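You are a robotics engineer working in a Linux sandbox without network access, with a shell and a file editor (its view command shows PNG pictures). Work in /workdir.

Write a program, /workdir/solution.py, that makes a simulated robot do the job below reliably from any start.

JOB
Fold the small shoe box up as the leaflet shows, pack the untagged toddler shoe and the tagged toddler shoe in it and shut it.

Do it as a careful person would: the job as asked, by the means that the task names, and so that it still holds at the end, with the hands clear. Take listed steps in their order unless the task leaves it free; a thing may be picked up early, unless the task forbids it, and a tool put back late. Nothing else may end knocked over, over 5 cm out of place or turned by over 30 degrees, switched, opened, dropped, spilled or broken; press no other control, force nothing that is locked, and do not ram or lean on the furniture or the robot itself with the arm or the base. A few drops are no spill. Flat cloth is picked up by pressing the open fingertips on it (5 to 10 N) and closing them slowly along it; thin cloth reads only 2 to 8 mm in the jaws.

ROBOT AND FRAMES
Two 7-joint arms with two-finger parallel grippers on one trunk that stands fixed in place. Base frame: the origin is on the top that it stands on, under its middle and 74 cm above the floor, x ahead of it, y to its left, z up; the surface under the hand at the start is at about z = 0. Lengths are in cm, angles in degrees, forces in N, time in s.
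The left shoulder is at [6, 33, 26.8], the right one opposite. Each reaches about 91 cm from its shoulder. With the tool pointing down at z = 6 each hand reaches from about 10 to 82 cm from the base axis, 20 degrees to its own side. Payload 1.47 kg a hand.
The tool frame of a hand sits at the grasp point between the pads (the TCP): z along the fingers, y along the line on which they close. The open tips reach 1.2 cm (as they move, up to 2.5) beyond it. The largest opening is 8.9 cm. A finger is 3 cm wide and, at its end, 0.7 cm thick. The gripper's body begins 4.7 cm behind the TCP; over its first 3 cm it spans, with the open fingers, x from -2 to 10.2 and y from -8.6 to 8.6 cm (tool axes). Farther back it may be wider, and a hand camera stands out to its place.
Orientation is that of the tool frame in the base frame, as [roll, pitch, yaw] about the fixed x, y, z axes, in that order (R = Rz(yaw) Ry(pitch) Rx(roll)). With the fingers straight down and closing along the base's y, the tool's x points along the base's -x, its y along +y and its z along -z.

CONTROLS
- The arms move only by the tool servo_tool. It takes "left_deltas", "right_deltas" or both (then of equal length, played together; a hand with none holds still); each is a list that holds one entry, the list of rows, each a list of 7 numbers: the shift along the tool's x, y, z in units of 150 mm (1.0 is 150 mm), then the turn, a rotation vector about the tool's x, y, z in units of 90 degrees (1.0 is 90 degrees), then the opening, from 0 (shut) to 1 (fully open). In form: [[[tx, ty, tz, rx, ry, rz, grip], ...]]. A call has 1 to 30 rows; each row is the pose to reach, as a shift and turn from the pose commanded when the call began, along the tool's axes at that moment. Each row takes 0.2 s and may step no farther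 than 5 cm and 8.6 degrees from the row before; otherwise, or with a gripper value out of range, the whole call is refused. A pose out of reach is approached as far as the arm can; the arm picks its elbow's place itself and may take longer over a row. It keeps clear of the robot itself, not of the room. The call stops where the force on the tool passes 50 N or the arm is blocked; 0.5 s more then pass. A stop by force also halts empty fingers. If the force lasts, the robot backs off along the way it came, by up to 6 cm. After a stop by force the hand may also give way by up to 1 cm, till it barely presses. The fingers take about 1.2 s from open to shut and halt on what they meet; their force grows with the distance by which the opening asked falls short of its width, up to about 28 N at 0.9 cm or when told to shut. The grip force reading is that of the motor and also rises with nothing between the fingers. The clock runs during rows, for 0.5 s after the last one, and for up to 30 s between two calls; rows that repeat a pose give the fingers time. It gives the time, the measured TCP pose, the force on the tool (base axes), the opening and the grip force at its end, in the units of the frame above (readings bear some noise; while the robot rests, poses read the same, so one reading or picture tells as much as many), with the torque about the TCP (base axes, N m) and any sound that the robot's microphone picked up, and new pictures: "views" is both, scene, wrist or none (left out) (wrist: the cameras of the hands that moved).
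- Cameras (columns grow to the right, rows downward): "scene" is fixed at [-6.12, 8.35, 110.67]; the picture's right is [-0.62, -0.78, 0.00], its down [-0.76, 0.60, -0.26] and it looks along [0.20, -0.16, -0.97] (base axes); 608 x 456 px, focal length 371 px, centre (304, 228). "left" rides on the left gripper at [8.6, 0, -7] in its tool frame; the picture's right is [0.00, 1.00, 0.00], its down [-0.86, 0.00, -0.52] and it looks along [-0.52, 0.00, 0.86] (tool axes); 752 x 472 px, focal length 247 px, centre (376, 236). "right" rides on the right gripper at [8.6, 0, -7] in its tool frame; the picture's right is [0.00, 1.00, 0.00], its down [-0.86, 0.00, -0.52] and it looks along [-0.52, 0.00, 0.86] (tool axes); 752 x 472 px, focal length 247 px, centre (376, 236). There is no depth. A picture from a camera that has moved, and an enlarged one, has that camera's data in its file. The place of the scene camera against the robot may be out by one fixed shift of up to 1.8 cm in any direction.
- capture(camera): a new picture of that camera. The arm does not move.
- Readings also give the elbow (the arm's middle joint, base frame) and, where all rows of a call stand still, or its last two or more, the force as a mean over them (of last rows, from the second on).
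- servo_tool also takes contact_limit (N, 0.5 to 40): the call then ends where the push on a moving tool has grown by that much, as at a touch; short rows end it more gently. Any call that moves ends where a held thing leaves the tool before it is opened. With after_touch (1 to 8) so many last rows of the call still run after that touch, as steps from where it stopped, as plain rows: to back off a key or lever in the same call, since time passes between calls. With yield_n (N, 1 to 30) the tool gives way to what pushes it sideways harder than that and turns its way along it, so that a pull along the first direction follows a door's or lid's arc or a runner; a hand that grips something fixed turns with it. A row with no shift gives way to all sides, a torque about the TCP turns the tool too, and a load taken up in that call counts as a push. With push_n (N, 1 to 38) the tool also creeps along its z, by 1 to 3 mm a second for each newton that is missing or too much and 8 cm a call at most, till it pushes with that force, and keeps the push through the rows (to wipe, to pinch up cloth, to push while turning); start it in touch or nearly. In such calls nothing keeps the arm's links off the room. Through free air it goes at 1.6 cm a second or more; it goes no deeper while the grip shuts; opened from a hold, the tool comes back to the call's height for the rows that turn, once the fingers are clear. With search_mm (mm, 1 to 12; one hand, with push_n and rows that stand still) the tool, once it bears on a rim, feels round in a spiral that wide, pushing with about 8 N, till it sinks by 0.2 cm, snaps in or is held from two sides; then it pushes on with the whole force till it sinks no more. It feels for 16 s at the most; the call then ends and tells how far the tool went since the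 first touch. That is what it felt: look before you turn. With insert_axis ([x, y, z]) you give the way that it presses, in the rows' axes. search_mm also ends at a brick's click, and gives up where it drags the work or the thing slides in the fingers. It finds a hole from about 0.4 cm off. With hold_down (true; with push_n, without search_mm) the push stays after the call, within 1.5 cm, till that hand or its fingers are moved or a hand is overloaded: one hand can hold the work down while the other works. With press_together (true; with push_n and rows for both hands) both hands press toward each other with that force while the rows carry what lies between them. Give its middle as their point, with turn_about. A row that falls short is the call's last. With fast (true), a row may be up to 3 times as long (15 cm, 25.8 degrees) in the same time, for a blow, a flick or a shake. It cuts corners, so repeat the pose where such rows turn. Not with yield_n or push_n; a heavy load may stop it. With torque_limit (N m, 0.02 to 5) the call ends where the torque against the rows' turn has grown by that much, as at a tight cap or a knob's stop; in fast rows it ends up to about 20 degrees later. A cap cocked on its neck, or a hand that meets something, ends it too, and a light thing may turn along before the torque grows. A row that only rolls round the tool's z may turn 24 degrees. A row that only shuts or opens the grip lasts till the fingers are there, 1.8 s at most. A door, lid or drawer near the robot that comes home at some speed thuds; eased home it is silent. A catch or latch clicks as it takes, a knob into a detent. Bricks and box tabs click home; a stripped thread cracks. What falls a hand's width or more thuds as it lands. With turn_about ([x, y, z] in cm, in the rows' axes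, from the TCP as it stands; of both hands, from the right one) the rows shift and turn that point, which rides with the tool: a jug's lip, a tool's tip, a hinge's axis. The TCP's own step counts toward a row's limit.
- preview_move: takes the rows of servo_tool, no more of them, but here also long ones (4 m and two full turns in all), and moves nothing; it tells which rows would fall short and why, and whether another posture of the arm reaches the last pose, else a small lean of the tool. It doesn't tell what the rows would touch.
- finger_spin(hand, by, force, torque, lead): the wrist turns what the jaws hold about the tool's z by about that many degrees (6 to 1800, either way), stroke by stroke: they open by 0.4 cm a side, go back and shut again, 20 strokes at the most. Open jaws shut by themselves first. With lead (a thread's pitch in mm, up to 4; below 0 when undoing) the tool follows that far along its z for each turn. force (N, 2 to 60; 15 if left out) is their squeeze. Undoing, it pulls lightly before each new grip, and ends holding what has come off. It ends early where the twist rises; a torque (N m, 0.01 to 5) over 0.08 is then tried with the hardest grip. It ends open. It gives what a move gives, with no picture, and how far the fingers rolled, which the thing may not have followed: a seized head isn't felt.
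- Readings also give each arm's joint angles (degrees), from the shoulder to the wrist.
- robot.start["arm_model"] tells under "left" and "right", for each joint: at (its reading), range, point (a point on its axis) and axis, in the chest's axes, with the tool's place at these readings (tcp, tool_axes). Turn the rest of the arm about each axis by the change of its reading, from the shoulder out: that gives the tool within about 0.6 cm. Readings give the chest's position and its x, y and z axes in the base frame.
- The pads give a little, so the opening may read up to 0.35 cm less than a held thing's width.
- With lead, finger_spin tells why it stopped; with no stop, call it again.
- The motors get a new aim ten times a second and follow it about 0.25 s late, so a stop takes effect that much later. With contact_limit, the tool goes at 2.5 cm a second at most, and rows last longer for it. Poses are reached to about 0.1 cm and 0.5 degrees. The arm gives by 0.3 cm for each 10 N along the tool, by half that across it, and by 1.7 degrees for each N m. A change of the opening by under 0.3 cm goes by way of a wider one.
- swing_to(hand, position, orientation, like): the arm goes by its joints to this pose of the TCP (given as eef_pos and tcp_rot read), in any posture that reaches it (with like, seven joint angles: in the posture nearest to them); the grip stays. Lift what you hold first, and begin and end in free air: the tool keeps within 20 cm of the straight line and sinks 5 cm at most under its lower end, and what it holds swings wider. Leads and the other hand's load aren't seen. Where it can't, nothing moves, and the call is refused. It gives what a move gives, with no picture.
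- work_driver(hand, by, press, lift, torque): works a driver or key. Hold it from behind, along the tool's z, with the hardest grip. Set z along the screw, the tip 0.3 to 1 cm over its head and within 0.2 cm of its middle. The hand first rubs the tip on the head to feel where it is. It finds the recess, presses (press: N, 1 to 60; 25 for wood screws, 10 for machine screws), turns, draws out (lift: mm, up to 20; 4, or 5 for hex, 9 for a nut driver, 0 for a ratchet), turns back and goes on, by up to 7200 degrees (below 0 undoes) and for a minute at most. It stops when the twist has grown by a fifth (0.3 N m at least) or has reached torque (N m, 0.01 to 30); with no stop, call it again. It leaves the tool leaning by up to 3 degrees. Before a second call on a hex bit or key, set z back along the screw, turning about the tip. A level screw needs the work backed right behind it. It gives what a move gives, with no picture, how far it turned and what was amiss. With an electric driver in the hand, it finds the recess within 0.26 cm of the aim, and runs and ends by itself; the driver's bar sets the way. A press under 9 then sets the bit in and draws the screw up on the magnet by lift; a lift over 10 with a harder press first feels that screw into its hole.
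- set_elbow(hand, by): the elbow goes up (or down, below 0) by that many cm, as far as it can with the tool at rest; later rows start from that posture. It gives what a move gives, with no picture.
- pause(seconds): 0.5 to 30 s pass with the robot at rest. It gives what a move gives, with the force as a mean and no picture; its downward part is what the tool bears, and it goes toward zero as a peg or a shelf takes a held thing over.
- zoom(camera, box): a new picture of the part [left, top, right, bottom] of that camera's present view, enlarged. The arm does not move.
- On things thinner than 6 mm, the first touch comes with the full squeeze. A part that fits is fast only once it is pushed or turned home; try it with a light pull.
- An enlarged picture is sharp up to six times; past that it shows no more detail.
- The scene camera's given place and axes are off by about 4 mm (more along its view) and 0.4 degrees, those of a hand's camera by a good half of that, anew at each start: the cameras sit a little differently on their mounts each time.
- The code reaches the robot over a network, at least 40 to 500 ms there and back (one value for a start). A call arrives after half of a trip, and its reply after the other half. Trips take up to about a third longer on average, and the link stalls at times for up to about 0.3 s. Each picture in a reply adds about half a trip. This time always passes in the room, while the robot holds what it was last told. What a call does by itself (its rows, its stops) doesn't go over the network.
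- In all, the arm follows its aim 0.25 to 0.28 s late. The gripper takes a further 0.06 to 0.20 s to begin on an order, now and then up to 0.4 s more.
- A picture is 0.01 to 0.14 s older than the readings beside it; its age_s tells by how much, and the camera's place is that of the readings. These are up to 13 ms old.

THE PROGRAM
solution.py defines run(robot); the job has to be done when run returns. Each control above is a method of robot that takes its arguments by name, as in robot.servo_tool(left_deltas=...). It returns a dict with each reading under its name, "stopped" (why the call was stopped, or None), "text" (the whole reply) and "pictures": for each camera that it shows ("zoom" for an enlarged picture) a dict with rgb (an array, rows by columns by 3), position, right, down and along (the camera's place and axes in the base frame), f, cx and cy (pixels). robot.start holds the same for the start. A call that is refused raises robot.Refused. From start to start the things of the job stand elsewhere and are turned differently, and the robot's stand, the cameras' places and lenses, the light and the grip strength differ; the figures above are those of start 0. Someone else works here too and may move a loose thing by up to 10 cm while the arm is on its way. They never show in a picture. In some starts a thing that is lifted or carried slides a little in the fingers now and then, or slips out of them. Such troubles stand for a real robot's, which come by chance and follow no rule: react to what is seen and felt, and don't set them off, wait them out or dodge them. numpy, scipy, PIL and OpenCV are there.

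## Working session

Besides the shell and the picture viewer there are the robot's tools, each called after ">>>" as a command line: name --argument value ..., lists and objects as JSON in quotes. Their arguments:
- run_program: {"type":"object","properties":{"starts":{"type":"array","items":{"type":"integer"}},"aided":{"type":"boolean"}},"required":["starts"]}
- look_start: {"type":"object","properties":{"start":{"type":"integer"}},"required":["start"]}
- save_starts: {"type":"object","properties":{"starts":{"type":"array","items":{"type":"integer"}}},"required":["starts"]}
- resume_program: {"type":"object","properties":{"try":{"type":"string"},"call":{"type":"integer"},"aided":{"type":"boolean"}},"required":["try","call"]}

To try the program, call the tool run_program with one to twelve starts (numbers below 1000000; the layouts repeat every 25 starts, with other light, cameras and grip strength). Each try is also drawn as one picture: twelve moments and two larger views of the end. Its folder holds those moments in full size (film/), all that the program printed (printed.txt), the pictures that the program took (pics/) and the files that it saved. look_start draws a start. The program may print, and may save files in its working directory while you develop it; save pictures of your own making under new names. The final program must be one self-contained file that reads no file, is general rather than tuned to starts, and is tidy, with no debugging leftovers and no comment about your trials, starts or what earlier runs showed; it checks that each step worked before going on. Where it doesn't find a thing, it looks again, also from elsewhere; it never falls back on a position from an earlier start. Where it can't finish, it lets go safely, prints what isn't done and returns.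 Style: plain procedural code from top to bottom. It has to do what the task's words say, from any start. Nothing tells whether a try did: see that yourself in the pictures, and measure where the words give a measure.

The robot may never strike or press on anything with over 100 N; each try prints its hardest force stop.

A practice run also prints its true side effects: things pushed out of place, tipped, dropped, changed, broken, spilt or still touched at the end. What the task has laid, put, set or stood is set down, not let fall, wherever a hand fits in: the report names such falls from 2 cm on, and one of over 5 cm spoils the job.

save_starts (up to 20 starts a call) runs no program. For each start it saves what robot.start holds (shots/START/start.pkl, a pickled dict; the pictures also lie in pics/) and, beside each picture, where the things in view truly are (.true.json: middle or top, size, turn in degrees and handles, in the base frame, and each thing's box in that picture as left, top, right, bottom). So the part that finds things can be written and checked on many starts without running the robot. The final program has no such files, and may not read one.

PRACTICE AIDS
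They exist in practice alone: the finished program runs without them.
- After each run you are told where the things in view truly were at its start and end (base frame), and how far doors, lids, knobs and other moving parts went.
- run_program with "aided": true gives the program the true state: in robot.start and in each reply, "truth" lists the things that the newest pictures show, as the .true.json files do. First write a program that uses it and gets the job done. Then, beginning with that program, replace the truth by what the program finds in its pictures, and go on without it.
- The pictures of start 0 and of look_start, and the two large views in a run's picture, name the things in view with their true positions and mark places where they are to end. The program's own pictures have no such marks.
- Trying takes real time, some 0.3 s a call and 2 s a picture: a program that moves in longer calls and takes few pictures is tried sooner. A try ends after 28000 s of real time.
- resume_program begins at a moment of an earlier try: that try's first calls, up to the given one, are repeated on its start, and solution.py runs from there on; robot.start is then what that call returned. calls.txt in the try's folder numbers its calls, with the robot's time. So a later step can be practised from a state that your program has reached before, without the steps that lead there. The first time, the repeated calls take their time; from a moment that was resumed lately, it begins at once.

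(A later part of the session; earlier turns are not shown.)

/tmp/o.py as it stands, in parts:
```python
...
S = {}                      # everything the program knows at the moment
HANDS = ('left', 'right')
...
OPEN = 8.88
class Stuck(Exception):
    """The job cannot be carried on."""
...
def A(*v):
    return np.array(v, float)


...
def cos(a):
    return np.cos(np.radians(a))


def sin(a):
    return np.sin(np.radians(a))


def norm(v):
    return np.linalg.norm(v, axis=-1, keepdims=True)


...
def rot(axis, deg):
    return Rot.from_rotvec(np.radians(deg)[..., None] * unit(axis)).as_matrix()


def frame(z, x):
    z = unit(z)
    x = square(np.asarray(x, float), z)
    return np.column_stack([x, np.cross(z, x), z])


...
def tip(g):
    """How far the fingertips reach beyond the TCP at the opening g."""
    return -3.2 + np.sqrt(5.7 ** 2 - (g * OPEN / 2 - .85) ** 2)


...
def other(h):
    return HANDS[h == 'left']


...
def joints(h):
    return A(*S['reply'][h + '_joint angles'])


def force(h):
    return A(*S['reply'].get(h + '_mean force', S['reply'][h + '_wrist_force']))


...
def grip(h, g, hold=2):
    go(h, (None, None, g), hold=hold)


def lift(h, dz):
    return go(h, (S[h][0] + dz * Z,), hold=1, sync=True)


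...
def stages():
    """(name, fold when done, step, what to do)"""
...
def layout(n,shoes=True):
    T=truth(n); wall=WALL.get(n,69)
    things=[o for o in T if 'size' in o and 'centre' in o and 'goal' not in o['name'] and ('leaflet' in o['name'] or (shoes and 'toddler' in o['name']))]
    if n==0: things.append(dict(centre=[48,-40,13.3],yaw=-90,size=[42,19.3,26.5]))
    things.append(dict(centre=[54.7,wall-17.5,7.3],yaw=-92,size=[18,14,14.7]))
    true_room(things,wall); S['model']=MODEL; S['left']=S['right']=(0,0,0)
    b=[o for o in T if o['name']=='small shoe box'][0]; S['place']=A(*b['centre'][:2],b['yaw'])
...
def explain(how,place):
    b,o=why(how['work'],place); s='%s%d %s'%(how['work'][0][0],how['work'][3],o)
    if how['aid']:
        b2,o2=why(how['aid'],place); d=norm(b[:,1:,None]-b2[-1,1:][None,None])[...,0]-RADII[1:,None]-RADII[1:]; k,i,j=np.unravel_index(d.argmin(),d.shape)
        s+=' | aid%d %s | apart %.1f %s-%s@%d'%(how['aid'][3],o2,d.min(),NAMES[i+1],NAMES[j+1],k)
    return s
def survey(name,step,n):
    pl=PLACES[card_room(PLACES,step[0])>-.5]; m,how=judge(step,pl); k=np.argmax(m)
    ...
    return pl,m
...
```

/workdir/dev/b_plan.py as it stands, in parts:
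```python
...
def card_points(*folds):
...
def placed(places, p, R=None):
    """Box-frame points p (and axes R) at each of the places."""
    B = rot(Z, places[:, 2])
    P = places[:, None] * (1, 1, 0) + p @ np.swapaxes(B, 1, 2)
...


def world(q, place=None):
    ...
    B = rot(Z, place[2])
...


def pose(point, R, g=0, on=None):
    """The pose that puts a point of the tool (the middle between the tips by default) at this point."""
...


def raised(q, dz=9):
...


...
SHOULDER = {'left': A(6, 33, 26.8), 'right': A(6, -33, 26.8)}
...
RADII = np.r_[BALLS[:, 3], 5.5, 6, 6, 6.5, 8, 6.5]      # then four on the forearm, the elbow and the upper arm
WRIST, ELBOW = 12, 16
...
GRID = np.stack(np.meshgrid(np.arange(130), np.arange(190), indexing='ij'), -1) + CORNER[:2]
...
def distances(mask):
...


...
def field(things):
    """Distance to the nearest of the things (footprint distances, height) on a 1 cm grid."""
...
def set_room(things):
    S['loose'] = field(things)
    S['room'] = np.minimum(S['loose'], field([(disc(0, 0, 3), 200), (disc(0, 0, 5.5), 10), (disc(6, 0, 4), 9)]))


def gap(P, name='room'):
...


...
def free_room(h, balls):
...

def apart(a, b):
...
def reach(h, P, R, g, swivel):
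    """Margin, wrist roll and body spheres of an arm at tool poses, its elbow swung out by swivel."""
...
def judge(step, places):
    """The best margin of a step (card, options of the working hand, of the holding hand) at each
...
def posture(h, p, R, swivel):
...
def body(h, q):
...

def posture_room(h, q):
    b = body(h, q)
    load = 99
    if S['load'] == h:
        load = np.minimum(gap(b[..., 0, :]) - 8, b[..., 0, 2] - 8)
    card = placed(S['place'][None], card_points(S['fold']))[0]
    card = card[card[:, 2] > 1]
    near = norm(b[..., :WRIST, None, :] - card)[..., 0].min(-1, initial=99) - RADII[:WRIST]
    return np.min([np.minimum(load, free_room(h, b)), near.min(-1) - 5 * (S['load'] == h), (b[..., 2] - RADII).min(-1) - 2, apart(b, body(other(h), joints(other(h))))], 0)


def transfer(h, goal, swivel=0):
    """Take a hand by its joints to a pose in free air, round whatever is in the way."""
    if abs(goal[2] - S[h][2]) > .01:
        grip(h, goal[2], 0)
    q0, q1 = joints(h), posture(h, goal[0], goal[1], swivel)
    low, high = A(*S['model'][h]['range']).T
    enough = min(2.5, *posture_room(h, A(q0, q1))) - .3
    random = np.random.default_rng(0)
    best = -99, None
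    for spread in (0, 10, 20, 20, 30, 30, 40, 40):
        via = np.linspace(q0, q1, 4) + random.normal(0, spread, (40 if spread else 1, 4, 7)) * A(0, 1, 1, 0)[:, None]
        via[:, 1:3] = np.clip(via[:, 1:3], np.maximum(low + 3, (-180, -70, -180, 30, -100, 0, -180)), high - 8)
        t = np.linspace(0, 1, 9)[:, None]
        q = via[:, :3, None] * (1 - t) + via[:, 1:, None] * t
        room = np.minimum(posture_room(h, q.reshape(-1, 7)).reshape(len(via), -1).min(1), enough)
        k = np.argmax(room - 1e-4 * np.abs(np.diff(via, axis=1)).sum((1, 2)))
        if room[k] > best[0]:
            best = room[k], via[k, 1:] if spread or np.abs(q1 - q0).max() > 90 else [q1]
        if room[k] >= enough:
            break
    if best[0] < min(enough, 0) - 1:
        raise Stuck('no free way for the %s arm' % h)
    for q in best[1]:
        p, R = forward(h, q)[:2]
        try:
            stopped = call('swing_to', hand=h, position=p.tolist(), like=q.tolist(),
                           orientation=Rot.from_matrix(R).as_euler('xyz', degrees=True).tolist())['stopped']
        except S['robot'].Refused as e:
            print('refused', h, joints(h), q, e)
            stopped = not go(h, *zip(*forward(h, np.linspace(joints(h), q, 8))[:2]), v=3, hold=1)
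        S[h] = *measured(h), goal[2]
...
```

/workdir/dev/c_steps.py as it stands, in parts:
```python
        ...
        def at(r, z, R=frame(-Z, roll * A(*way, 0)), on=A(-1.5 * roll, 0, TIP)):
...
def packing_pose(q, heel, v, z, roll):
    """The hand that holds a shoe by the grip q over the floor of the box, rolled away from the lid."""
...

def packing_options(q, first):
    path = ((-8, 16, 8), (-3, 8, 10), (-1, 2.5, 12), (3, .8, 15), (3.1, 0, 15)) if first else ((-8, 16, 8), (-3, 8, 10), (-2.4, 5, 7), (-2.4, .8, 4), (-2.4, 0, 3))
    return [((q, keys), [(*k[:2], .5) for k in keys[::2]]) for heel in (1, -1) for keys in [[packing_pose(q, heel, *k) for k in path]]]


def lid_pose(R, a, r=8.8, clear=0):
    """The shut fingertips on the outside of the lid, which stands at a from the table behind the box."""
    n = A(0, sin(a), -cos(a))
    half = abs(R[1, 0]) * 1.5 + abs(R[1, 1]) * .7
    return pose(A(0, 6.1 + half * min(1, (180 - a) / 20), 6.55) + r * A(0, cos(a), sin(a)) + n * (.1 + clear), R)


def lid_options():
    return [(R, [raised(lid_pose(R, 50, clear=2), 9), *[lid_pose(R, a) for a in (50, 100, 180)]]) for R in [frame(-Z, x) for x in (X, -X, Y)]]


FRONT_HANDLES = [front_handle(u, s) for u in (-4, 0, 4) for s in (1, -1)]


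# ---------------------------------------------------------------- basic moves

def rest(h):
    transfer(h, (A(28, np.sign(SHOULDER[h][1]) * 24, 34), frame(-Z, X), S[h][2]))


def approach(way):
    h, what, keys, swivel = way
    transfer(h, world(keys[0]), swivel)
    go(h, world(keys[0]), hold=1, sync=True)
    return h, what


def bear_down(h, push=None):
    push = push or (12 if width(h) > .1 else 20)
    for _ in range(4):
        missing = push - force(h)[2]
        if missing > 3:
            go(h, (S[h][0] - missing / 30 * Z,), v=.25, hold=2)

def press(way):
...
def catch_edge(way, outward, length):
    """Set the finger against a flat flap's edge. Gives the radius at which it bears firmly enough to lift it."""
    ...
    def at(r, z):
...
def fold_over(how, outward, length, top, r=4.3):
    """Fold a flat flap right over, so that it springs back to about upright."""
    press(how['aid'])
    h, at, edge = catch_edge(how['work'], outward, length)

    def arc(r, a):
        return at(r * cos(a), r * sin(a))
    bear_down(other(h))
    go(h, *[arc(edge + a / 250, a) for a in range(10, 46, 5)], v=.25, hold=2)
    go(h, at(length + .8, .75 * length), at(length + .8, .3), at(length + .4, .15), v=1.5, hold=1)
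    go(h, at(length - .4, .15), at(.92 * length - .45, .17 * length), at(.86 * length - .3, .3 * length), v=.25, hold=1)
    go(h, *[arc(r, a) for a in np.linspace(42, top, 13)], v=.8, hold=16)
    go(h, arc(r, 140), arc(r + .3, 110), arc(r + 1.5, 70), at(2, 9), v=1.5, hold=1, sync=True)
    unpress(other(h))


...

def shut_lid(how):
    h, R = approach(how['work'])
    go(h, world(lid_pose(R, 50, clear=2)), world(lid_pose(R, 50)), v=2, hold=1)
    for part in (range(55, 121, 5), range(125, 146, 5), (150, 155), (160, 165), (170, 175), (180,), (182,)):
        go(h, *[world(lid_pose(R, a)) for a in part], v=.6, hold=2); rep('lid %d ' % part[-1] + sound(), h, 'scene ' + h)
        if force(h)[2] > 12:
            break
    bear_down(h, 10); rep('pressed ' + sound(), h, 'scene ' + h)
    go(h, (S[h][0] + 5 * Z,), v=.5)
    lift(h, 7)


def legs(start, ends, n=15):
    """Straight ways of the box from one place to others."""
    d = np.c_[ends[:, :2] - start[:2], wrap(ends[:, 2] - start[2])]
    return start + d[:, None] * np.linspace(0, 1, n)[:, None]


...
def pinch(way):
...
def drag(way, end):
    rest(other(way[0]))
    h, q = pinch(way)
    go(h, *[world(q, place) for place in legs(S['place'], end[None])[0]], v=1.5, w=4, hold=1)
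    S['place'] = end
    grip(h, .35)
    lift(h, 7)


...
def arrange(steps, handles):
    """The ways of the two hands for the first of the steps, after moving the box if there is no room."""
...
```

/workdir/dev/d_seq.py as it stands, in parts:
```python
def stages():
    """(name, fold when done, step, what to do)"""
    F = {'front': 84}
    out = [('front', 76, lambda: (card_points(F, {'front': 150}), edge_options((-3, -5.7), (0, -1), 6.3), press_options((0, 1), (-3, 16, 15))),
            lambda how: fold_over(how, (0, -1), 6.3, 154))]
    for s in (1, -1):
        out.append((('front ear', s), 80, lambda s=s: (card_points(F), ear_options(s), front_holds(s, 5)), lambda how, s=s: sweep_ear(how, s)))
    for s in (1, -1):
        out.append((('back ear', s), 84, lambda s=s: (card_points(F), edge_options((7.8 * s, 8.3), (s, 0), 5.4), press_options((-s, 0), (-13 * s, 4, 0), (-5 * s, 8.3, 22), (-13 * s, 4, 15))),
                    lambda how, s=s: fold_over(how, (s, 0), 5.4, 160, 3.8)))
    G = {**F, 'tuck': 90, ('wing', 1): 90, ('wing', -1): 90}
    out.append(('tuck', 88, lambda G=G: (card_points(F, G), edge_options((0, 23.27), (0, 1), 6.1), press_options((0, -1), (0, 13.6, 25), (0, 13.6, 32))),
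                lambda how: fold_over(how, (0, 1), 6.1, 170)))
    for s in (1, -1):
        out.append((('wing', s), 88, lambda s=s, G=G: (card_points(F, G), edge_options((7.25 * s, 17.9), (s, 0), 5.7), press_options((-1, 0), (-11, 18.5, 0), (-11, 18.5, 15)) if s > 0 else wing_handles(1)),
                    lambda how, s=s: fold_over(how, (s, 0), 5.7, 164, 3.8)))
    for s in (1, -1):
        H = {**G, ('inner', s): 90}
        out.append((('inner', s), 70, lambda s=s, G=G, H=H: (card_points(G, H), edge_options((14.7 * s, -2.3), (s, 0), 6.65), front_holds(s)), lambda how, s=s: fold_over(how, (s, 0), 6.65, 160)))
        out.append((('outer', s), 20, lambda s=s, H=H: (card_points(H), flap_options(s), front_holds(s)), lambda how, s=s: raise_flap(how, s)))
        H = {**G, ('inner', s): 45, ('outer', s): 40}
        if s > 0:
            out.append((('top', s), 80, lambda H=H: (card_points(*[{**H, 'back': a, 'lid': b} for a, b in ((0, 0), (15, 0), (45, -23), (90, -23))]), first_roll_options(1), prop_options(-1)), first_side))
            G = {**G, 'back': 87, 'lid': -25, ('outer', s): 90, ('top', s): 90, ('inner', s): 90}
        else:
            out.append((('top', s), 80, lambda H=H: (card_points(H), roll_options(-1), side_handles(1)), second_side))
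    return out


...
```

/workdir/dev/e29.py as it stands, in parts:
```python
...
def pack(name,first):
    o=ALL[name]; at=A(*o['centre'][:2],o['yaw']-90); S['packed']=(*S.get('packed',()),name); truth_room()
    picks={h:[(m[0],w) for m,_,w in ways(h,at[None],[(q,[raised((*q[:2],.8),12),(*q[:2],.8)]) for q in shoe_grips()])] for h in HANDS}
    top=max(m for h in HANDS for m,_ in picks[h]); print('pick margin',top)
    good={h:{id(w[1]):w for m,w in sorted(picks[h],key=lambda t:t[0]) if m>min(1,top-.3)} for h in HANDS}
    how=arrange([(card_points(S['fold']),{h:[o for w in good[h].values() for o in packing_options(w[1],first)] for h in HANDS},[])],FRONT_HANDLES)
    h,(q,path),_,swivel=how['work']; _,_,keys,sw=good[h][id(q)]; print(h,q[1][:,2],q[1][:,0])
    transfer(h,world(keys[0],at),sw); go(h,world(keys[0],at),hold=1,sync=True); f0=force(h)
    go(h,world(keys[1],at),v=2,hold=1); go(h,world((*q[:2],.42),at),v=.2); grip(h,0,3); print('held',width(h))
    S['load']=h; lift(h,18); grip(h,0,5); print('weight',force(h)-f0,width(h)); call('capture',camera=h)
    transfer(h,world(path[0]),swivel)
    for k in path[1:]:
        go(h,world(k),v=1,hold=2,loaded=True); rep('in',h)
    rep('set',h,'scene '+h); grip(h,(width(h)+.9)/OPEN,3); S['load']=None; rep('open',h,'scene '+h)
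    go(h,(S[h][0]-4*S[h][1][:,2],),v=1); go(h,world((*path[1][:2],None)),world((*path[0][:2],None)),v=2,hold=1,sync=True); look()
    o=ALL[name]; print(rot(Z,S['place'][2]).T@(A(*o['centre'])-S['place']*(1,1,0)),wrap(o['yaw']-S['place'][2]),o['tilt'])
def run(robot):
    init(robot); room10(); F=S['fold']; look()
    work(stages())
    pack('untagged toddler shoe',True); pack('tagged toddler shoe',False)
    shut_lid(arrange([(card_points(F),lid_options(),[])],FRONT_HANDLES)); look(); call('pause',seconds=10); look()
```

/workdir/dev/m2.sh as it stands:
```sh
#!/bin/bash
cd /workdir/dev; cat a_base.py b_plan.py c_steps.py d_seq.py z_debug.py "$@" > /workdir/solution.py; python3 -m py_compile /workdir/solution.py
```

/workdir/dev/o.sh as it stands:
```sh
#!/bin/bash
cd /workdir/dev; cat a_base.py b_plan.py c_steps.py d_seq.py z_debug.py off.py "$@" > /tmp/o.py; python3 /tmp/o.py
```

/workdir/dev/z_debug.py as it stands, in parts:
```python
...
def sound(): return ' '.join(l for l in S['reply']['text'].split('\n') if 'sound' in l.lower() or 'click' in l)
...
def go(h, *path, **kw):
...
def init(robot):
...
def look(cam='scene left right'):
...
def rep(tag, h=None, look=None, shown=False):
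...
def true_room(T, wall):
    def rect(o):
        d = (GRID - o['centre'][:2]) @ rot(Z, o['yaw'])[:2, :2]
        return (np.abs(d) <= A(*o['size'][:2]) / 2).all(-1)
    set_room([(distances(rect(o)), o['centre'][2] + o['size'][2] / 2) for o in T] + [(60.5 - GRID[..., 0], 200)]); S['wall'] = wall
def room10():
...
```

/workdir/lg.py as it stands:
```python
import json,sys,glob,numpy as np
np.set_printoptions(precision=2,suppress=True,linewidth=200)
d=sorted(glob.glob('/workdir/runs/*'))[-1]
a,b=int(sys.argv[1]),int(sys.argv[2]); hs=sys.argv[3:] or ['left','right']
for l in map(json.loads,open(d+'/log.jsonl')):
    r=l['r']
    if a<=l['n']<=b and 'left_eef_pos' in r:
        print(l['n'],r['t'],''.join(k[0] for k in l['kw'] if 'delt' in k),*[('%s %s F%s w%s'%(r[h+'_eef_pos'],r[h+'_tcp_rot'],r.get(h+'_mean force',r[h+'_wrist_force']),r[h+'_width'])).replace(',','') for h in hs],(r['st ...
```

```bash
cd /workdir; ls runs/050_start10/pics | grep png | tr '\n' ' ' | tail -c 900; echo; python3 lg.py 344 373 left
```

```text
581_scene.png 582_left.png 583_right.png 610_scene.png 611_left.png 612_right.png 625_scene.png 626_left.png 627_right.png 651_scene.png 652_left.png 671_scene.png 672_left.png 677_scene.png 678_left.png 679_right.png 692_scene.png 693_left.png 694_right.png 719_scene.png 720_left.png 721_right.png 746_scene.png 747_left.png 748_right.png 775_scene.png 776_right.png 782_scene.png 783_left.png 784_right.png 797_left.png 805_scene.png 806_left.png 808_scene.png 809_left.png 812_scene.png 813_left.png 814_right.png 829_right.png 837_scene.png 838_right.png 840_scene.png 841_right.png 844_scene.png 845_left.png 846_right.png 856_scene.png 857_left.png 859_scene.png 860_left.png 862_scene.png 863_left.png 865_scene.png 866_left.png 868_scene.png 869_left.png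 871_scene.png 872_left.png 873_scene.png 874_left.png 877_scene.png 878_left.png 879_right.png 881_scene.png 882_left.png 883_right.png 
344 1362.7  [27.95 24.07 33.97] [179.9 -0.2 0.0] F[-0.4 -0.4 0.5] w2.62 
345 1364.7  [28.0 24.03 33.99] [180.0 -0.1 -0.1] F[-0.7 -0.8 0.1] w2.62 
346 1366.9  [28.0 24.04 33.98] [180.0 -0.1 -0.1] F[0.4 0.7 0.3] w2.62 
347 1368.5  [28.0 24.03 33.98] [180.0 -0.1 -0.1] F[-0.3 0.7 0.4] w2.62 
348 1370.2 l [28.0 24.04 33.98] [180.0 -0.1 -0.1] F[0.01 -0.07 -0.04] w7.16 
349 1372.3  [38.84 28.98 17.16] [179.9 33.0 -26.8] F[-0.2 -0.4 -0.3] w7.16 
350 1373.4 l [38.82 28.96 17.17] [179.9 32.9 -27.3] F[0.7 0.1 -0.2] w7.16 
351 1375.6 l [38.65 28.98 5.04] [179.9 32.9 -27.3] F[-0.8 -0.6 -0.8] w7.16 
352 1377.1 l [38.64 29.01 5.06] [-179.9 33.1 -27.0] F[-0.02 0.06 0.28] w3.75 
353 1378.9 l [38.65 29.01 5.06] [-179.9 33.1 -27.0] F[0.06 0.23 0.2] w3.13 
354 1380.7 l [38.74 28.85 23.11] [-179.9 33.1 -27.0] F[-0.5 0.2 -0.9] w3.13 
355 1382.5 l [38.75 28.86 23.07] [-179.9 33.1 -27.0] F[0.09 -0.13 -0.41] w3.13 
357 1384.5  [44.16 19.73 32.65] [178.8 15.8 -62.5] F[0.4 -0.8 -0.2] w3.13 
358 1385.7  [45.62 12.47 19.43] [173.4 25.2 -95.8] F[0.7 0.7 3.7] w3.13 
359 1387.0  [44.63 3.53 21.53] [170.4 32.8 -135.9] F[0.4 0.1 -0.3] w3.13 
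360 1390.0 l [40.95 6.68 13.67] [168.3 32.2 -137.1] F[0.38 -0.34 -0.64] w3.13 
361 1392.2 l [39.96 7.26 9.56] [167.2 32.0 -137.5] F[1.54 0.12 27.96] w3.13 
362 1393.9 l [38.51 8.09 9.65] [166.6 31.7 -137.9] F[-2.1 0.5 3.7] w3.13 stopped in row 6 (left hand): 
363 1395.4 l [38.4 8.07 9.65] [166.3 31.3 -137.9] F[-1.3 -0.3 4.3] w3.13 stopped in row 5 (left hand): 
366 1398.5 l [38.42 8.07 9.66] [166.2 31.3 -137.8] F[-0.08 -0.22 0.45] w4.01 
369 1400.2 l [37.54 6.02 12.94] [166.3 31.3 -137.8] F[0.6 0.7 0.0] w4.01 
370 1402.5 l [44.6 3.54 21.53] [170.5 32.9 -135.7] F[0.3 0.9 0.2] w4.01 
```

```bash
cd /workdir; python3 mont.py 797_left 806_left 809_left 805_scene
```

```text
(no output)
```

View /workdir/m.png

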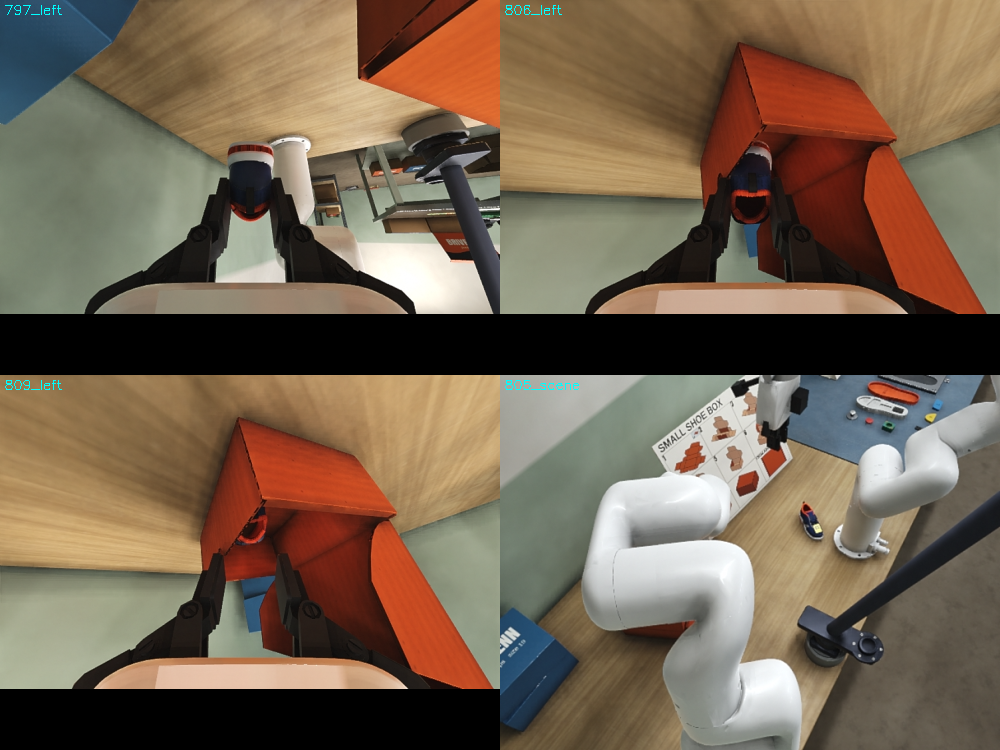

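```bash
cd /workdir/dev
python3 - <<'E'
import re
b=open('b_plan.py').read()
i=b.index('def posture_room'); j=b.index('    for q in best[1]:')
b=b[:i]+'''def posture_room(h, q):
    """Clearances of an arm from the room, the card, the table and the other arm, and of the shoe it holds."""
    b = body(h, q)
    card = placed(S['place'][None], card_points(S['fold']))[0]
    card = card[card[:, 2] > 1]
    near = norm(b[:, :WRIST, None] - card)[..., 0].min(-1, initial=99)
    load = np.min([gap(b[:, 0]), b[:, 0, 2], near[:, 0]], 0) - (8.5 if S['load'] == h else 0)
    return np.stack([free_room(h, b), (near - RADII[:WRIST]).min(-1), (b[..., 2] - RADII).min(-1) - 2,
                     apart(b, body(other(h), joints(other(h)))), load], -1)


def transfer(h, goal, swivel=0):
    """Take a hand by its joints to a pose in free air, round whatever is in the way."""
    if abs(goal[2] - S[h][2]) > .01:
        grip(h, goal[2], 0)
    q0, q1 = joints(h), posture(h, goal[0], goal[1], swivel)
    low, high = A(*S['model'][h]['range']).T
    m0, m1 = posture_room(h, A(q0, q1)) - .3
    t = np.linspace(0, 1, 9)[:, None]
    part = np.r_[t, t + 1, t + 2] / 3
    enough = np.minimum(2.2, np.minimum(m0 + 5 * part ** 2, m1 + 5 * (1 - part) ** 2))
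    random = np.random.default_rng(0)
    best = -99, None, 0
    for spread in (0, 10, 20, 20, 30, 30, 40, 40):
        via = np.linspace(q0, q1, 4) + random.normal(0, spread, (40 if spread else 1, 4, 7)) * A(0, 1, 1, 0)[:, None]
        via[:, 1:3] = np.clip(via[:, 1:3], np.maximum(low + 3, (-180, -70, -180, 30, -100, 0, -180)), high - 8)
        q = via[:, :3, None] * (1 - t) + via[:, 1:, None] * t
        room = posture_room(h, q.reshape(-1, 7)).reshape(len(via), *enough.shape)
        lack = np.maximum(enough - room, 0).max((1, 2))
        k = np.argmin(lack + 1e-4 * np.abs(np.diff(via, axis=1)).sum((1, 2)))
        if -lack[k] > best[0]:
            best = -lack[k], via[k, 1:] if spread or np.abs(q1 - q0).max() > 90 else [q1], (np.minimum(enough, 0) - room[k]).max()
        if not lack[k]:
            break
    if best[2] > 1:
        raise Stuck('no free way for the %s arm' % h)
'''+b[j:]
open('b_plan.py','w').write(b)
c=open('c_steps.py').read()
i=c.index('def packing_options'); j=c.index('FRONT_HANDLES =')
c=c[:i]+'''def packing_options(q, first):
    path = (((-8, 16, 8), (-3, 9, 10), (-.5, 2.5, 12), (2.9, .8, 15), (3, 0, 15)) if first else
            ((-8, 16, 8), (-3, 9, 10), (-2, 5.5, 5), (-2, .8, 2), (-2, 0, 2)))
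    return [((q, keys), [(*k[:2], .5) for k in keys[::2]]) for heel in (1, -1) for keys in [[packing_pose(q, heel, *k) for k in path]]]


def tuck_point(lid, tuck, r):
    """A point on the outside of the tuck flap, with the lid at that angle from the table behind the box."""
    return A(0, 6.3, 6.5) + rot(X, lid) @ (11.1 * Y + rot(X, tuck) @ A(0, r, -.1))


def edge_pose(point, R, side=1):
    """The upright, half open fingers with the rear (side 1) or front edge of their tips at a point."""
    return pose(point - 1.5 * side * Y, R, .4)


def nod_pose(R, lid, tuck):
    side = 1 if lid + tuck > 180 else -1
    return edge_pose(tuck_point(lid, tuck, 3 - 1.5 * side), R, side)


UPRIGHT = [frame(-Z, -Y), frame(-Z, Y)]


def nod_options():
    return [(R, [raised(nod_pose(R, 65, 60), 4), *[nod_pose(R, a, 78) for a in (65, 110, 160)]]) for R in UPRIGHT]


def tuck_options():
    return [(R, [edge_pose(A(0, -4, z), R) for z in (21, 14, 6.5)]) for R in UPRIGHT]


def backstops():
    return [(q, [raised((q[0] + 2 * Y, *q[1:])), q]) for lean in (15, 25) for x in (Y, -Y) for R in [frame((0, -sin(lean), -cos(lean)), x)]
            for q in [pose((0, 6.3, 4), R, .7, A(-1.5 * x[1], 0, tip(.7)))]]


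'''+c[j:]
i=c.index('def shut_lid'); j=c.index('def legs')
c=c[:i]+'''def nod_lid(how):
    """Lead the lid down by its tuck flap; it springs back to half open."""
    h, R = approach(how['work'])
    F = S['fold']
    lid, tuck = F['back'] + F['lid'], F['tuck']
    go(h, world(raised(nod_pose(R, lid, tuck), 1)), v=1.5)
    for part in np.array_split(np.linspace(lid, 165, 21), 5):
        go(h, *[world(nod_pose(R, a, tuck + 8)) for a in part], v=.8, hold=2); rep('nod %d ' % part[-1] + sound(), h, 'scene ' + h)
    go(h, *[world(nod_pose(R, a, tuck)) for a in (150, 135, 120, 105)], v=1.5)
    lift(h, 3)


def tuck_in(how):
    """One hand stands behind the box while the other bends the tuck flap in and takes it down past the rim."""
    b, q = approach(how['aid'])
    go(b, world((q[0] + Y, *q[1:])), v=2)
    go(b, world(q), v=.3, hold=1)
    h, R = approach(how['work'])
    F = S['fold']
    start = tuck_point(F['back'] + F['lid'], F['tuck'], 4.1)
    go(h, world(edge_pose(start + 2 * Z, R)), v=2, hold=1)
    for p in (start, A(0, -3.6, 12.5), A(0, -3.6, 10.5), A(0, -4, 8.7), A(0, -4.3, 7.7), A(0, -4.5, 6.9)):
        go(h, world(edge_pose(p, R)), v=.4, hold=2); rep('tuck ' + sound(), h, 'scene left right')
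    go(h, world(edge_pose(A(0, -6.3, 7.2), R)), v=.3, hold=1); rep('free ' + sound(), h, 'scene left right')
    go(h, world(edge_pose(A(0, -6.6, 14), R)), world(edge_pose(A(0, -1.7, 14), R)), v=2, hold=1); rep('over', h, 'scene left right')
    for z in (10, 8, 7.2, 6.8, 6.5, 6.3, 6.1):
        go(h, world(edge_pose(A(0, -1.7, z), R)), v=.3, hold=2); rep('press ' + sound(), h, 'scene ' + h)
        if force(h)[2] > 6:
            break
    go(h, (S[h][0] + 3 * Z,), v=.4)
    lift(h, 7)
    go(b, world(how['aid'][2][0]), v=2, hold=1)


'''+c[j:]
c=c.replace("hold=16)\n    go(h, arc(r, 140), arc(r + .3, 110)","hold=16)\n    go(h, arc(r, top - 20), arc(r + .3, 110)").replace("arc(r + 1.5, 70), at(2, 9)","arc(r + 1.5, top - 90), at(2 + (top < 150) * 3, 9)")
open('c_steps.py','w').write(c)
d=open('d_seq.py').read()
d=d.replace("'tuck': 90","'tuck': 70").replace("('tuck', 88,","('tuck', 55,").replace("6.1, 170)","6.1, 130)")
open('d_seq.py','w').write(d)
e=open('e29.py').read()
e=e.replace("good={h:{id(w[1]):w for m,w in sorted(picks[h],key=lambda t:t[0]) if m>min(1,top-.3)} for h in HANDS}","good={h:{} for h in HANDS}\n    for h in HANDS:\n        for m,w in picks[h]:\n            if m>min(1,top-.3): good[h].setdefault(id(w[1]),w)")
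e=e.replace("shut_lid(arrange([(card_points(F),lid_options(),[])],FRONT_HANDLES)); look();","T=(card_points(F),tuck_options(),backstops()); nod_lid(arrange([(card_points(F),nod_options(),[]),T],FRONT_HANDLES)); look(); tuck_in(arrange([T],FRONT_HANDLES)); look();")
e=e.replace("+.9)/OPEN","+.7)/OPEN").replace("go(h,world(k),v=1,hold=2,loaded=True); rep('in',h)","go(h,world(k),v=1,hold=2,loaded=True)\n        if norm(force(h))>2: rep('in',h)")
open('e30.py','w').write(e)
E
grep -n "shut_lid\|lid_options" *.py | head; ./m2.sh e30.py; cat > t7.py <<'E'
exec(open('/workdir/dev/d_seq.py').read())
layout(10,False); S['fold']=F={'front':88,'back':84,'lid':-17,'tuck':70,**{(k,s):90 for s in (1,-1) for k in ('outer','top','inner','wing','front ear','back ear')}}
survey('nod',(card_points(F),nod_options(),[]),10)
survey('tuck',(card_points(F),tuck_options(),backstops()),10)
m,how=judge((card_points(F),tuck_options(),backstops()),A((40.6,12.2,49))); print(m,explain(how[0],A(40.6,12.2,49)))
for q,k in backstops(): print(q[0],q[0]+q[1]@A(1.5,0,tip(.7)),q[0]+q[1]@A(-1.5,0,tip(.7)))
E
./o.sh t7.py
```

```text
e29.py:32:    shut_lid(arrange([(card_points(F),lid_options(),[])],FRONT_HANDLES)); look(); call('pause',seconds=10); look()
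10 nod 14337 11043 10073 best 3.0 [  22.  -20. -180.] yaws [-180 -150 -120  -90  -60  -30    0   30   60   90  120  150] 
10 tuck 14337 6838 4918 best 3.0 [ 30. -16.   0.] yaws [-180 -150 -120  -90  -60  -30    0   30   60   90  120  150] 
[2.25] r0 [] | aid30 [] | apart 3.8 block-block@2
[0.   8.28 5.58] [0.   9.2  3.22] [0.  6.3 4. ]
[0.   8.28 5.58] [0.  6.3 4. ] [0.   9.2  3.22]
[0.   8.52 5.21] [0.   9.02 2.73] [0.  6.3 4. ]
[0.   8.52 5.21] [0.  6.3 4. ] [0.   9.02 2.73]
```

>>> resume_program --try "041_start10" --call 386 --aided true

```text
start 10: the program ran to its end; ended at 1574 s after 507 calls; force stops 1, the hardest at 52 N; side effects: none; picture: runs/051_start10/film.png
truly, at the start (base frame, cm): small shoe box middle [17.3, 7.3, 0.1], turned -100.0 degrees; untagged toddler shoe middle [35.4, 30.7, 2.6], turned 63.0 degrees; small shoe box inside top [17.7, 7.3, 0.2], turned -100.0 degrees; tagged toddler shoe middle [19.4, -31.1, 2.6], turned 52.0 degrees; small shoe box tuck flap middle [43.0, 2.8, 0.1], turned to -0.0 degrees (shut 90.0, open 0.0); small shoe box right lid wing middle [33.1, -5.3, 0.1], turned to 0.0 degrees (shut 90.0, open 0.0); small shoe box lid middle [34.7, 4.3, 0.1], turned to -0.0 degrees (shut 90.0, open 0.0); box leaflet middle [48.7, -33.7, 13.3], turned -96.0 degrees; small shoe box right back ear middle [24.1, -4.4, 0.1], turned to 0.0 degrees (shut 90.0, open 0.0); small shoe box left lid wing middle [36.5, 13.7, 0.1], turned to 0.0 degrees (shut 90.0, open 0.0); packed blue carton middle [54.7, 41.5, 11.0], turned -92.0 degrees; small shoe box back wall middle [26.1, 5.8, 0.1], turned to -0.0 degrees (shut 90.0, open 0.0); small shoe box left back ear middle [27.7, 16.0, 0.1], turned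 to 0.0 degrees (shut 90.0, open 0.0); packed blue carton middle [54.5, 42.0, 3.7], turned -87.0 degrees; small shoe box left inner wall middle [20.5, 25.2, 0.1], turned to 0.0 degrees (shut 90.0, open 0.0); small shoe box right outer wall middle [15.3, -3.8, 0.1], turned to -0.0 degrees (shut 90.0, open 0.0)
truly, at the end (base frame, cm): small shoe box middle [34.3, 15.5, 5.6], turned 81.0 degrees; untagged toddler shoe middle [30.4, 16.1, 2.4], turned -92.0 degrees; small shoe box inside top [34.1, 15.5, 5.3], turned 81.0 degrees; tagged toddler shoe middle [30.0, 16.8, 6.0], turned 161.0 degrees; small shoe box front wall middle [32.6, 15.7, 11.8], turned to 91.2 degrees (shut 90.0, open 0.0); small shoe box left wall top middle [27.0, 8.6, 7.1], turned to 86.3 degrees (shut 90.0, open 0.0); small shoe box right wall top middle [29.3, 24.2, 7.1], turned to 85.2 degrees (shut 90.0, open 0.0); small shoe box left inner wall middle [30.0, 8.4, 6.4], turned to 93.0 degrees (shut 90.0, open 0.0); small shoe box left lid wing middle [19.9, 10.2, 2.9], turned to 86.2 degrees (shut 90.0, open 0.0); small shoe box left outer wall middle [30.0, 7.9, 6.4], turned to 89.6 degrees (shut 90.0, open 0.0); small shoe box tuck flap middle [16.0, 18.3, 3.0], turned to 99.0 degrees (shut 90.0, open 0.0); small shoe box lid middle [21.3, 17.5, 0.5], turned to -10.9 degrees (shut 90.0, open 0.0); small shoe box right lid wing middle [22.1, 24.5, 2.9], turned to 94.6 degrees (shut 90.0, open 0.0); small shoe box right inner wall middle [32.3, 23.5, 6.4], turned to 94.1 degrees (shut 90.0, open 0.0); small shoe box right outer wall middle [32.5, 23.9, 6.4], turned to 89.6 degrees (shut 90.0, open 0.0); small shoe box left back ear middle [29.2, 8.3, 3.0], turned to 89.7 degrees (shut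 90.0, open 0.0)
truly, parts that move: small shoe box tuck flap turns from 90 (shut) to 0 (open) degrees: -0 at the start, -0 to 144.4 on the way, 99 at the end; small shoe box right lid wing turns from 90 (shut) to 0 (open) degrees: 0 at the start, 0 to 165.4 on the way, 94.6 at the end; small shoe box lid turns from 90 (shut) to 0 (open) degrees: -0 at the start, -29.6 to 0.3 on the way, -10.9 at the end; small shoe box right back ear turns from 90 (shut) to 0 (open) degrees: 0 at the start, 0 to 91.3 on the way, 89.5 at the end; small shoe box left lid wing turns from 90 (shut) to 0 (open) degrees: 0 at the start, -0.1 to 167.5 on the way, 86.2 at the end; small shoe box back wall turns from 90 (shut) to 0 (open) degrees: -0 at the start, -0.2 to 89.4 on the way, 83.8 at the end; small shoe box left back ear turns from 90 (shut) to 0 (open) degrees: 0 at the start, 0 to 102.8 on the way, 89.7 at the end; small shoe box left inner wall turns from 90 (shut) to 0 (open) degrees: 0 at the start, -0.1 to 154.6 on the way, 93 at the end
 w3.58 
  ! 428 right  [25.11 14.82 23.13] [-5.4 -5.7  2.8] oached as far as the arm can: row 1 (row 1: the arm would meet the other arm; short by 0.7 cm and 0.0 degrees)
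428 nod 108 p[-0.08 7.93 20.71] F[-7.3 3.  2.8] w3.58 
  ! 431 right  [25.11 14.82 23.13] [-4.5 -5.1  1.3] oached as far as the arm can: row 1 (row 1: the arm would meet the other arm; short by 0.7 cm and 0.0 degrees)
431 nod 127 p[-0.08 7.93 20.71] F[-6.4 2.4 1.3] w3.58 
  ! 434 right  [25.11 14.82 23.13] [-5.  -4.   0.9] oached as far as the arm can: row 1 (row 1: the arm would meet the other arm; short by 0.8 cm and 0.0 degrees)
434 nod 146 p[-0.08 7.93 20.71] F[-5.5 3.2 0.9] w3.58 
  ! 437 right  [25.11 14.82 23.13] [-5.  -5.1  1.9] oached as far as the arm can: row 1 (row 1: the arm would meet the other arm; short by 0.9 cm and 0.0 degrees)
437 nod 165 p[-0.08 7.93 20.71] F[-6.6 2.8 1.9] w3.58 
  ! 440 right  [25.11 14.82 23.13] [-5.7 -5.3  2. ] oached as far as the arm can: row 1 (row 1: the arm would meet the other arm; short by 1.4 cm and 0.0 degrees)
444 look 
margin [0.73] ('left', 0) ('right', 0)
refused left [ 21.8 -35.2 -12.4 130.8  -7.3  85.6  13.6] [ 20.62 -47.55  -0.71 130.7    2.38  99.51  12.84] it found no way there; nothing moved
  ! 459 left  [32.47 12.14 23.04] [ 0.4 -0.1  0.5] oached as far as the arm can: row 4 (row 4: the arm would meet the other arm; short by 1.3 cm and 0.0 degrees)
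  ! 460 left  [32.5  12.13 23.04] [ 0.3 -0.5 -0.7] oached as far as the arm can: row 1 (row 1: the arm would meet the other arm; short by 0.3 cm and 0.0 degrees)
460 tuck p[-0.02 0.11 20.62] F[-0.4 -0.5 -0.7] w3.55 lid=-10 tf=99 box[37.6, 13.4, 5.7] 74.0
464 tuck p[ 0.05 -5.09 12.47] F[0.3 0.1 0.1] w3.55 
468 tuck p[ 0.02 -5.74 11.64] F[ 0.5 -0.9 17.2] w3.70 lid=-12 box[37.9, 13.3, 5.6] 74.0
472 tuck p[ 0.03 -7.06 11.4 ] F[ 4.6 -7. 39.6] w3.96 box[38.5, 13.1, 5.4] 74.0
476 tuck p[ 0.06 -7.95 11.18] F[ 7.2 -12.8 46.7] w4.08 llw=88 lid=-16 box[38.8, 13.0, 5.2] 74.0
  ! 480 left stopped in row 2 (left hand): the force on the tool passed its limit at 52 N (the readings [40.1   9.23 13.58] [ 0.7 -0.1  1.8] 
480 tuck p[ 0.07 -8.14 11.16] F[ 0.2 -0.7 1.8] w3.53 llw=86 box[38.2, 13.2, 5.5] 74.0
484 free p[-0.13 -7.95 7.3 ] F[-1.7 -2.4 3.7] w3.85 lid=-29 box[36.3, 15.2, 4.7] 82.0
488 over p[-0.02 -3.03 13.83] F[0.1 0. 0.3] w3.51 lid=-10 box[34.3, 15.5, 5.6] 82.0
492 press p[-0.2 -3.85 11.25] F[-0.6 -4.2 20.4] w3.80 lid=-12 box[34.7, 15.4, 5.5] 82.0
501 look box[34.3, 15.5, 5.6] 81.0
505 look
```

```bash
cd /workdir; grep -n "" runs/051_start10/printed.txt | sed -n '2,62p' | cut -c1-230
```

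```text
2:> tuck 3
3:route -99.0 > 0.7 [array([  28.,   14., -170.])]
4: 16 look box[28.0, 14.0, 0.1] -170.0
5:margin [0.71] ('right', 0) ('left', -30)
6: 55 look tf=99
7:> ('wing', 1) 55
8:margin [2.13] ('right', 0) ('left', -30)
9: 86 look rlw=95 box[28.3, 13.9, 0.1] -170.0
10:> ('wing', -1) 86
11:margin [1.06] ('left', 0) ('right', 0)
12:116 look llw=96 rlw=90
13:> ('inner', 1) 116
14:route 0.2 > 2.0 [array([  36.,   14., -170.])]
15:131 look box[36.1, 14.0, 0.1] -170.0
16:margin [2.] ('right', 30) ('left', 0)
17:161 look riw=87 rwt=2 box[36.6, 13.9, 0.1] -170.0
18:> ('outer', 1) 161
19:margin [2.4] ('right', 0) ('left', 0)
20:186 look riw=44 row=40 rwt=-0
21:> ('top', 1) 186
22:route -99.0 > 2.0 [array([ 34.,  12., 110.])]
23:199 look box[34.1, 12.0, 0.1] 110.0
24:margin [2.4] ('left', 0) ('right', 0)
25:220 down p[-7.56 3.7  6.28] F[-2.1 1.8 13.8] w0.00 bw=89 fw=89 lbe=101 llw=128 lid=-29 box[34.3, 12.0, 0.2] 111.0
26:238 pressed -0.4 clicks 2 p[7.8 1.61 1.23] F[ 7.4 5.7 27.7] w0.66 bw=88 fw=85 rbe=90 riw=92 row=90 rwt=88
27:247 look lbe=93 llw=96 lid=-15 rlw=95 tf=91 box[32.0, 11.7, 0.1] 104.0
28:> ('inner', -1) 247
29:route -99.0 > 2.0 [array([32., 12., 70.])]
30:262 look fw=90 box[31.9, 12.1, 0.1] 70.0
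31:margin [3.] ('right', 0) ('left', 0)
32:289 look liw=88 box[32.2, 12.1, 0.1] 70.0
33:> ('outer', -1) 289
34:margin [3.] ('right', 0) ('left', 0)
35:318 look liw=46 low=39
36:> ('top', -1) 318
37:route 0.5 > 0.5 [array([32., 12., 70.])]
38:margin [0.46] ('right', 0) ('left', 0)
39:346 pressed -0.4 clicks 2 p[-7.59 1.64 1.22] F[-7.4 2.8 23.2] w0.70 bw=85 lbe=90 liw=93 low=90 lwt=88 riw=94 box[32.6, 12.2, 0.2] 69.0
40:356 look rwt=85
41:pick margin 3.0
42:margin [3.] ('left', 0)
43:left [-0.  0. -1.] [1. 0. 0.]
44:held 3.35
45:weight [-0.18 -0.05 -0.87] 3.09
46:376 set p[2.48 2.31 3.81] F[-0.1 -0.1 0.1] w3.09 
47:379 open p[2.49 2.3 3.86] F[0.1 0.2 0.3] w3.74 
48:386 look 
49:[0.04 2.69 2.8 ] 81.99659126115569 0
50:pick margin 0.3921022328313164
51:margin [3.] ('right', 0)
52:right [-0.31  0.   -0.95] [ 0.95  0.   -0.31]
53:held 3.1
54:weight [ 0.12 -0.01  0.14] 3.1
55:406 set p[-2.51 -2.11 3.38] F[ 0.2 -0.2 -0.5] w3.10 
56:409 open p[-2.53 -2.13 3.43] F[-0.2 0.2 -0. ] w3.78 
57:416 look llw=92
58:[ 0.06 -2.12  2.8 ] -88.01506439779484 0
59:margin [3.] ('right', 0)
60:refused right [ 21.1 -47.1   0.6 136.5   0.6  90.8  21.4] [ 70.42   7.72   0.05 101.13  -0.01  71.16  91.46] it found no way there; nothing moved
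61:  ! 424 right  [25.12 14.8  23.13] [-5.1 -5.2  1.9] oached as far as the arm can: row 4 (row 4: the arm would meet the other arm; short by 1.4 cm and 0.0 degrees)
62:  ! 425 right  [25.11 14.82 23.13] [-4.4 -5.4  1.6] oached as far as the arm can: row 1 (row 1: the arm would meet the other arm; short by 0.7 cm and 0.0 degrees)
```

```bash
cd /workdir/dev
python3 - <<'E'
c=open('c_steps.py').read()
i=c.index('def rest(h)'); j=c.index('def approach')
c=c[:i]+'''def way_balls(way, places=None):
    h, _, keys, swivel = way
    P, R = placed(S['place'][None] if places is None else places, A(*[q[0] for q in keys]), A(*[q[1] for q in keys]))
    return reach(h, P, R, max(q[2] for q in keys), swivel)[2].reshape(-1, len(RADII), 3)


def park(h, balls):
    """Take an idle arm out of the way of the other one, whose body will pass through these spheres."""
    now = body(h, joints(h))
    if apart(now, balls).min() > 6:
        return
    spots = [(SHOULDER[h] * (1, 1, 0) + r * out + z * Z, frame(-Z, out)) for z in (38, 50) for r in (24, 34)
             for a in range(-100, 101, 25) for out in [A(cos(a), sin(a), 0)]]
    m, _, there = reach(h, A(*[q[0] for q in spots]), A(*[q[1] for q in spots]), 1, 0)
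    score = np.minimum(np.minimum(m, 3), apart(there[:, None], balls).min(1) / 3) - norm(there - now).mean((1, 2)) / 100
    transfer(h, (*spots[np.argmax(score)], S[h][2]))


'''+c[j:]
c=c.replace("    rest(other(way[0]))\n    h, q = pinch(way)\n","    park(other(way[0]), way_balls(way, legs(S['place'], end[None], 4)[0]))\n    h, q = pinch(way)\n")
c=c.replace("""    for h in HANDS:
        rest(h)
    return how[0]""","""    for way in filter(None, how[0].values()):
        park(other(way[0]), way_balls(way))
    return how[0]""")
open('c_steps.py','w').write(c)
b=open('b_plan.py').read()
b=b.replace("S['loose'] = field(things)","S['loose'] = field(things + [(S['wall'] - GRID[..., 1], 200)])")
open('b_plan.py','w').write(b)
z=open('z_debug.py').read()
z=z.replace("    set_room([(distances(rect(o)), o['centre'][2] + o['size'][2] / 2) for o in T] + [(60.5 - GRID[..., 0], 200)]); S['wall'] = wall","    S['wall'] = wall; set_room([(distances(rect(o)), o['centre'][2] + o['size'][2] / 2) for o in T] + [(60.5 - GRID[..., 0], 200)])")
open('z_debug.py','w').write(z)
e=open('e30.py').read()
e=e.replace("    transfer(h,world(keys[0],at),sw);","    park(other(h),np.r_[way_balls(good[h][id(q)],at[None]),way_balls(how['work'])]); transfer(h,world(keys[0],at),sw);")
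open('e30.py','w').write(e)
E
cat > e31.py <<'E'
def run(robot):
    init(robot); room10(); look()
    t=stages()[5]; how=arrange([t[2]()],FRONT_HANDLES); length=6.1; r=4.3
    press(how['aid'])
    h, at, edge = catch_edge(how['work'], (0,1), length)
    def arc(r, a): return at(r * cos(a), r * sin(a))
    bear_down(other(h)); C='scene left right'
    go(h, *[arc(edge + a / 250, a) for a in range(10, 46, 5)], v=.25, hold=2); rep('45',h,C)
    go(h, at(length + .8, .75 * length), at(length + .8, .3), at(length + .4, .15), v=1.5, hold=1); rep('rest',h,C)
    go(h, at(length - .4, .15), at(.92 * length - .45, .17 * length), at(.86 * length - .3, .3 * length), v=.25, hold=1)
    for top,hold in ((70,2),(90,2),(90,16),(105,2),(105,16),(120,2),(120,16),(135,16)):
        go(h, *[arc(r, a) for a in np.linspace(42, top, 13)], v=.8, hold=hold); rep('top %d %d'%(top,hold),h,C)
        go(h, arc(r, top - 20),arc(r,top-40), arc(r + 1, 25), v=1.5, hold=3); rep('  rest',None,C)
E
./m2.sh e31.py; python3 - <<'E'
import pickle,numpy as np
for n in range(13):
    s=pickle.load(open('/workdir/shots/%d/start.pkl'%n,'rb')); print(n,s['left_eef_pos'],s['left_tcp_rot'],s['right_eef_pos'],s['right_tcp_rot'],s['chest position'], np.round(s['pictures']['scene']['position']))
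E
```

```text
0 [46.28, -0.88, 26.28] [-180.0, 0.0, -180.0] [6.83, -73.03, 27.65] [180.0, 0.0, -180.0] [0.0, -0.01, 26.8] [ -6.   8. 111.]
1 [34.06, 19.32, 34.2] [-180.0, 0.0, 180.0] [43.45, -15.94, 25.34] [180.0, 0.0, 180.0] [-0.01, 0.01, 26.8] [-13.  -8. 104.]
2 [6.63, 62.36, 31.29] [180.0, 0.0, 180.0] [46.2, 2.65, 24.83] [-180.0, 0.0, -180.0] [-0.0, 0.0, 26.81] [-10.   2.  76.]
3 [38.27, 50.1, 30.9] [180.0, 0.0, 180.0] [46.1, 3.97, 24.7] [-180.0, 0.0, 180.0] [0.0, -0.01, 26.79] [-42. -58. 113.]
4 [40.57, 52.73, 29.27] [180.0, 0.0, 180.0] [46.2, 2.77, 33.71] [-180.0, 0.0, -180.0] [0.01, 0.01, 26.79] [-18.   7. 104.]
5 [6.63, 62.37, 34.12] [180.0, 0.0, -180.0] [39.0, 3.71, 30.31] [180.0, 0.1, 180.0] [-0.01, 0.01, 26.79] [-112. -229.   76.]
6 [6.61, 62.36, 23.27] [-180.0, 0.0, -180.0] [38.74, 5.69, 28.86] [180.0, 0.0, 180.0] [-0.01, 0.0, 26.8] [-85. -61. 139.]
7 [15.27, 60.87, 34.06] [-180.0, 0.0, -180.0] [46.15, 3.48, 24.73] [180.0, 0.0, -180.0] [-0.01, 0.01, 26.82] [ -72. -186.   71.]
8 [45.59, -7.97, 25.5] [-180.0, 0.0, -180.0] [6.83, -73.02, 29.68] [-180.0, 0.0, -180.0] [-0.0, 0.0, 26.8] [ -81. -213.   71.]
9 [39.11, 53.56, 34.09] [-180.0, 0.0, -180.0] [46.27, -0.83, 24.69] [-180.0, 0.0, 180.0] [-0.0, -0.01, 26.79] [-49. -99.  62.]
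10 [38.72, 25.37, 34.21] [-180.0, 0.0, -180.0] [45.89, -6.01, 23.7] [-180.0, 0.0, -180.0] [0.01, 0.01, 26.81] [-4. 40. 91.]
11 [6.61, 62.36, 29.08] [180.0, 0.0, 180.0] [45.39, 8.91, 26.22] [180.0, 0.0, 180.0] [0.0, -0.0, 26.79] [-115. -214.  114.]
12 [45.93, -5.74, 21.1] [-180.0, 0.0, -180.0] [6.82, -73.05, 31.4] [180.0, 0.0, -180.0] [0.01, 0.01, 26.8] [ -70. -117.   56.]
```

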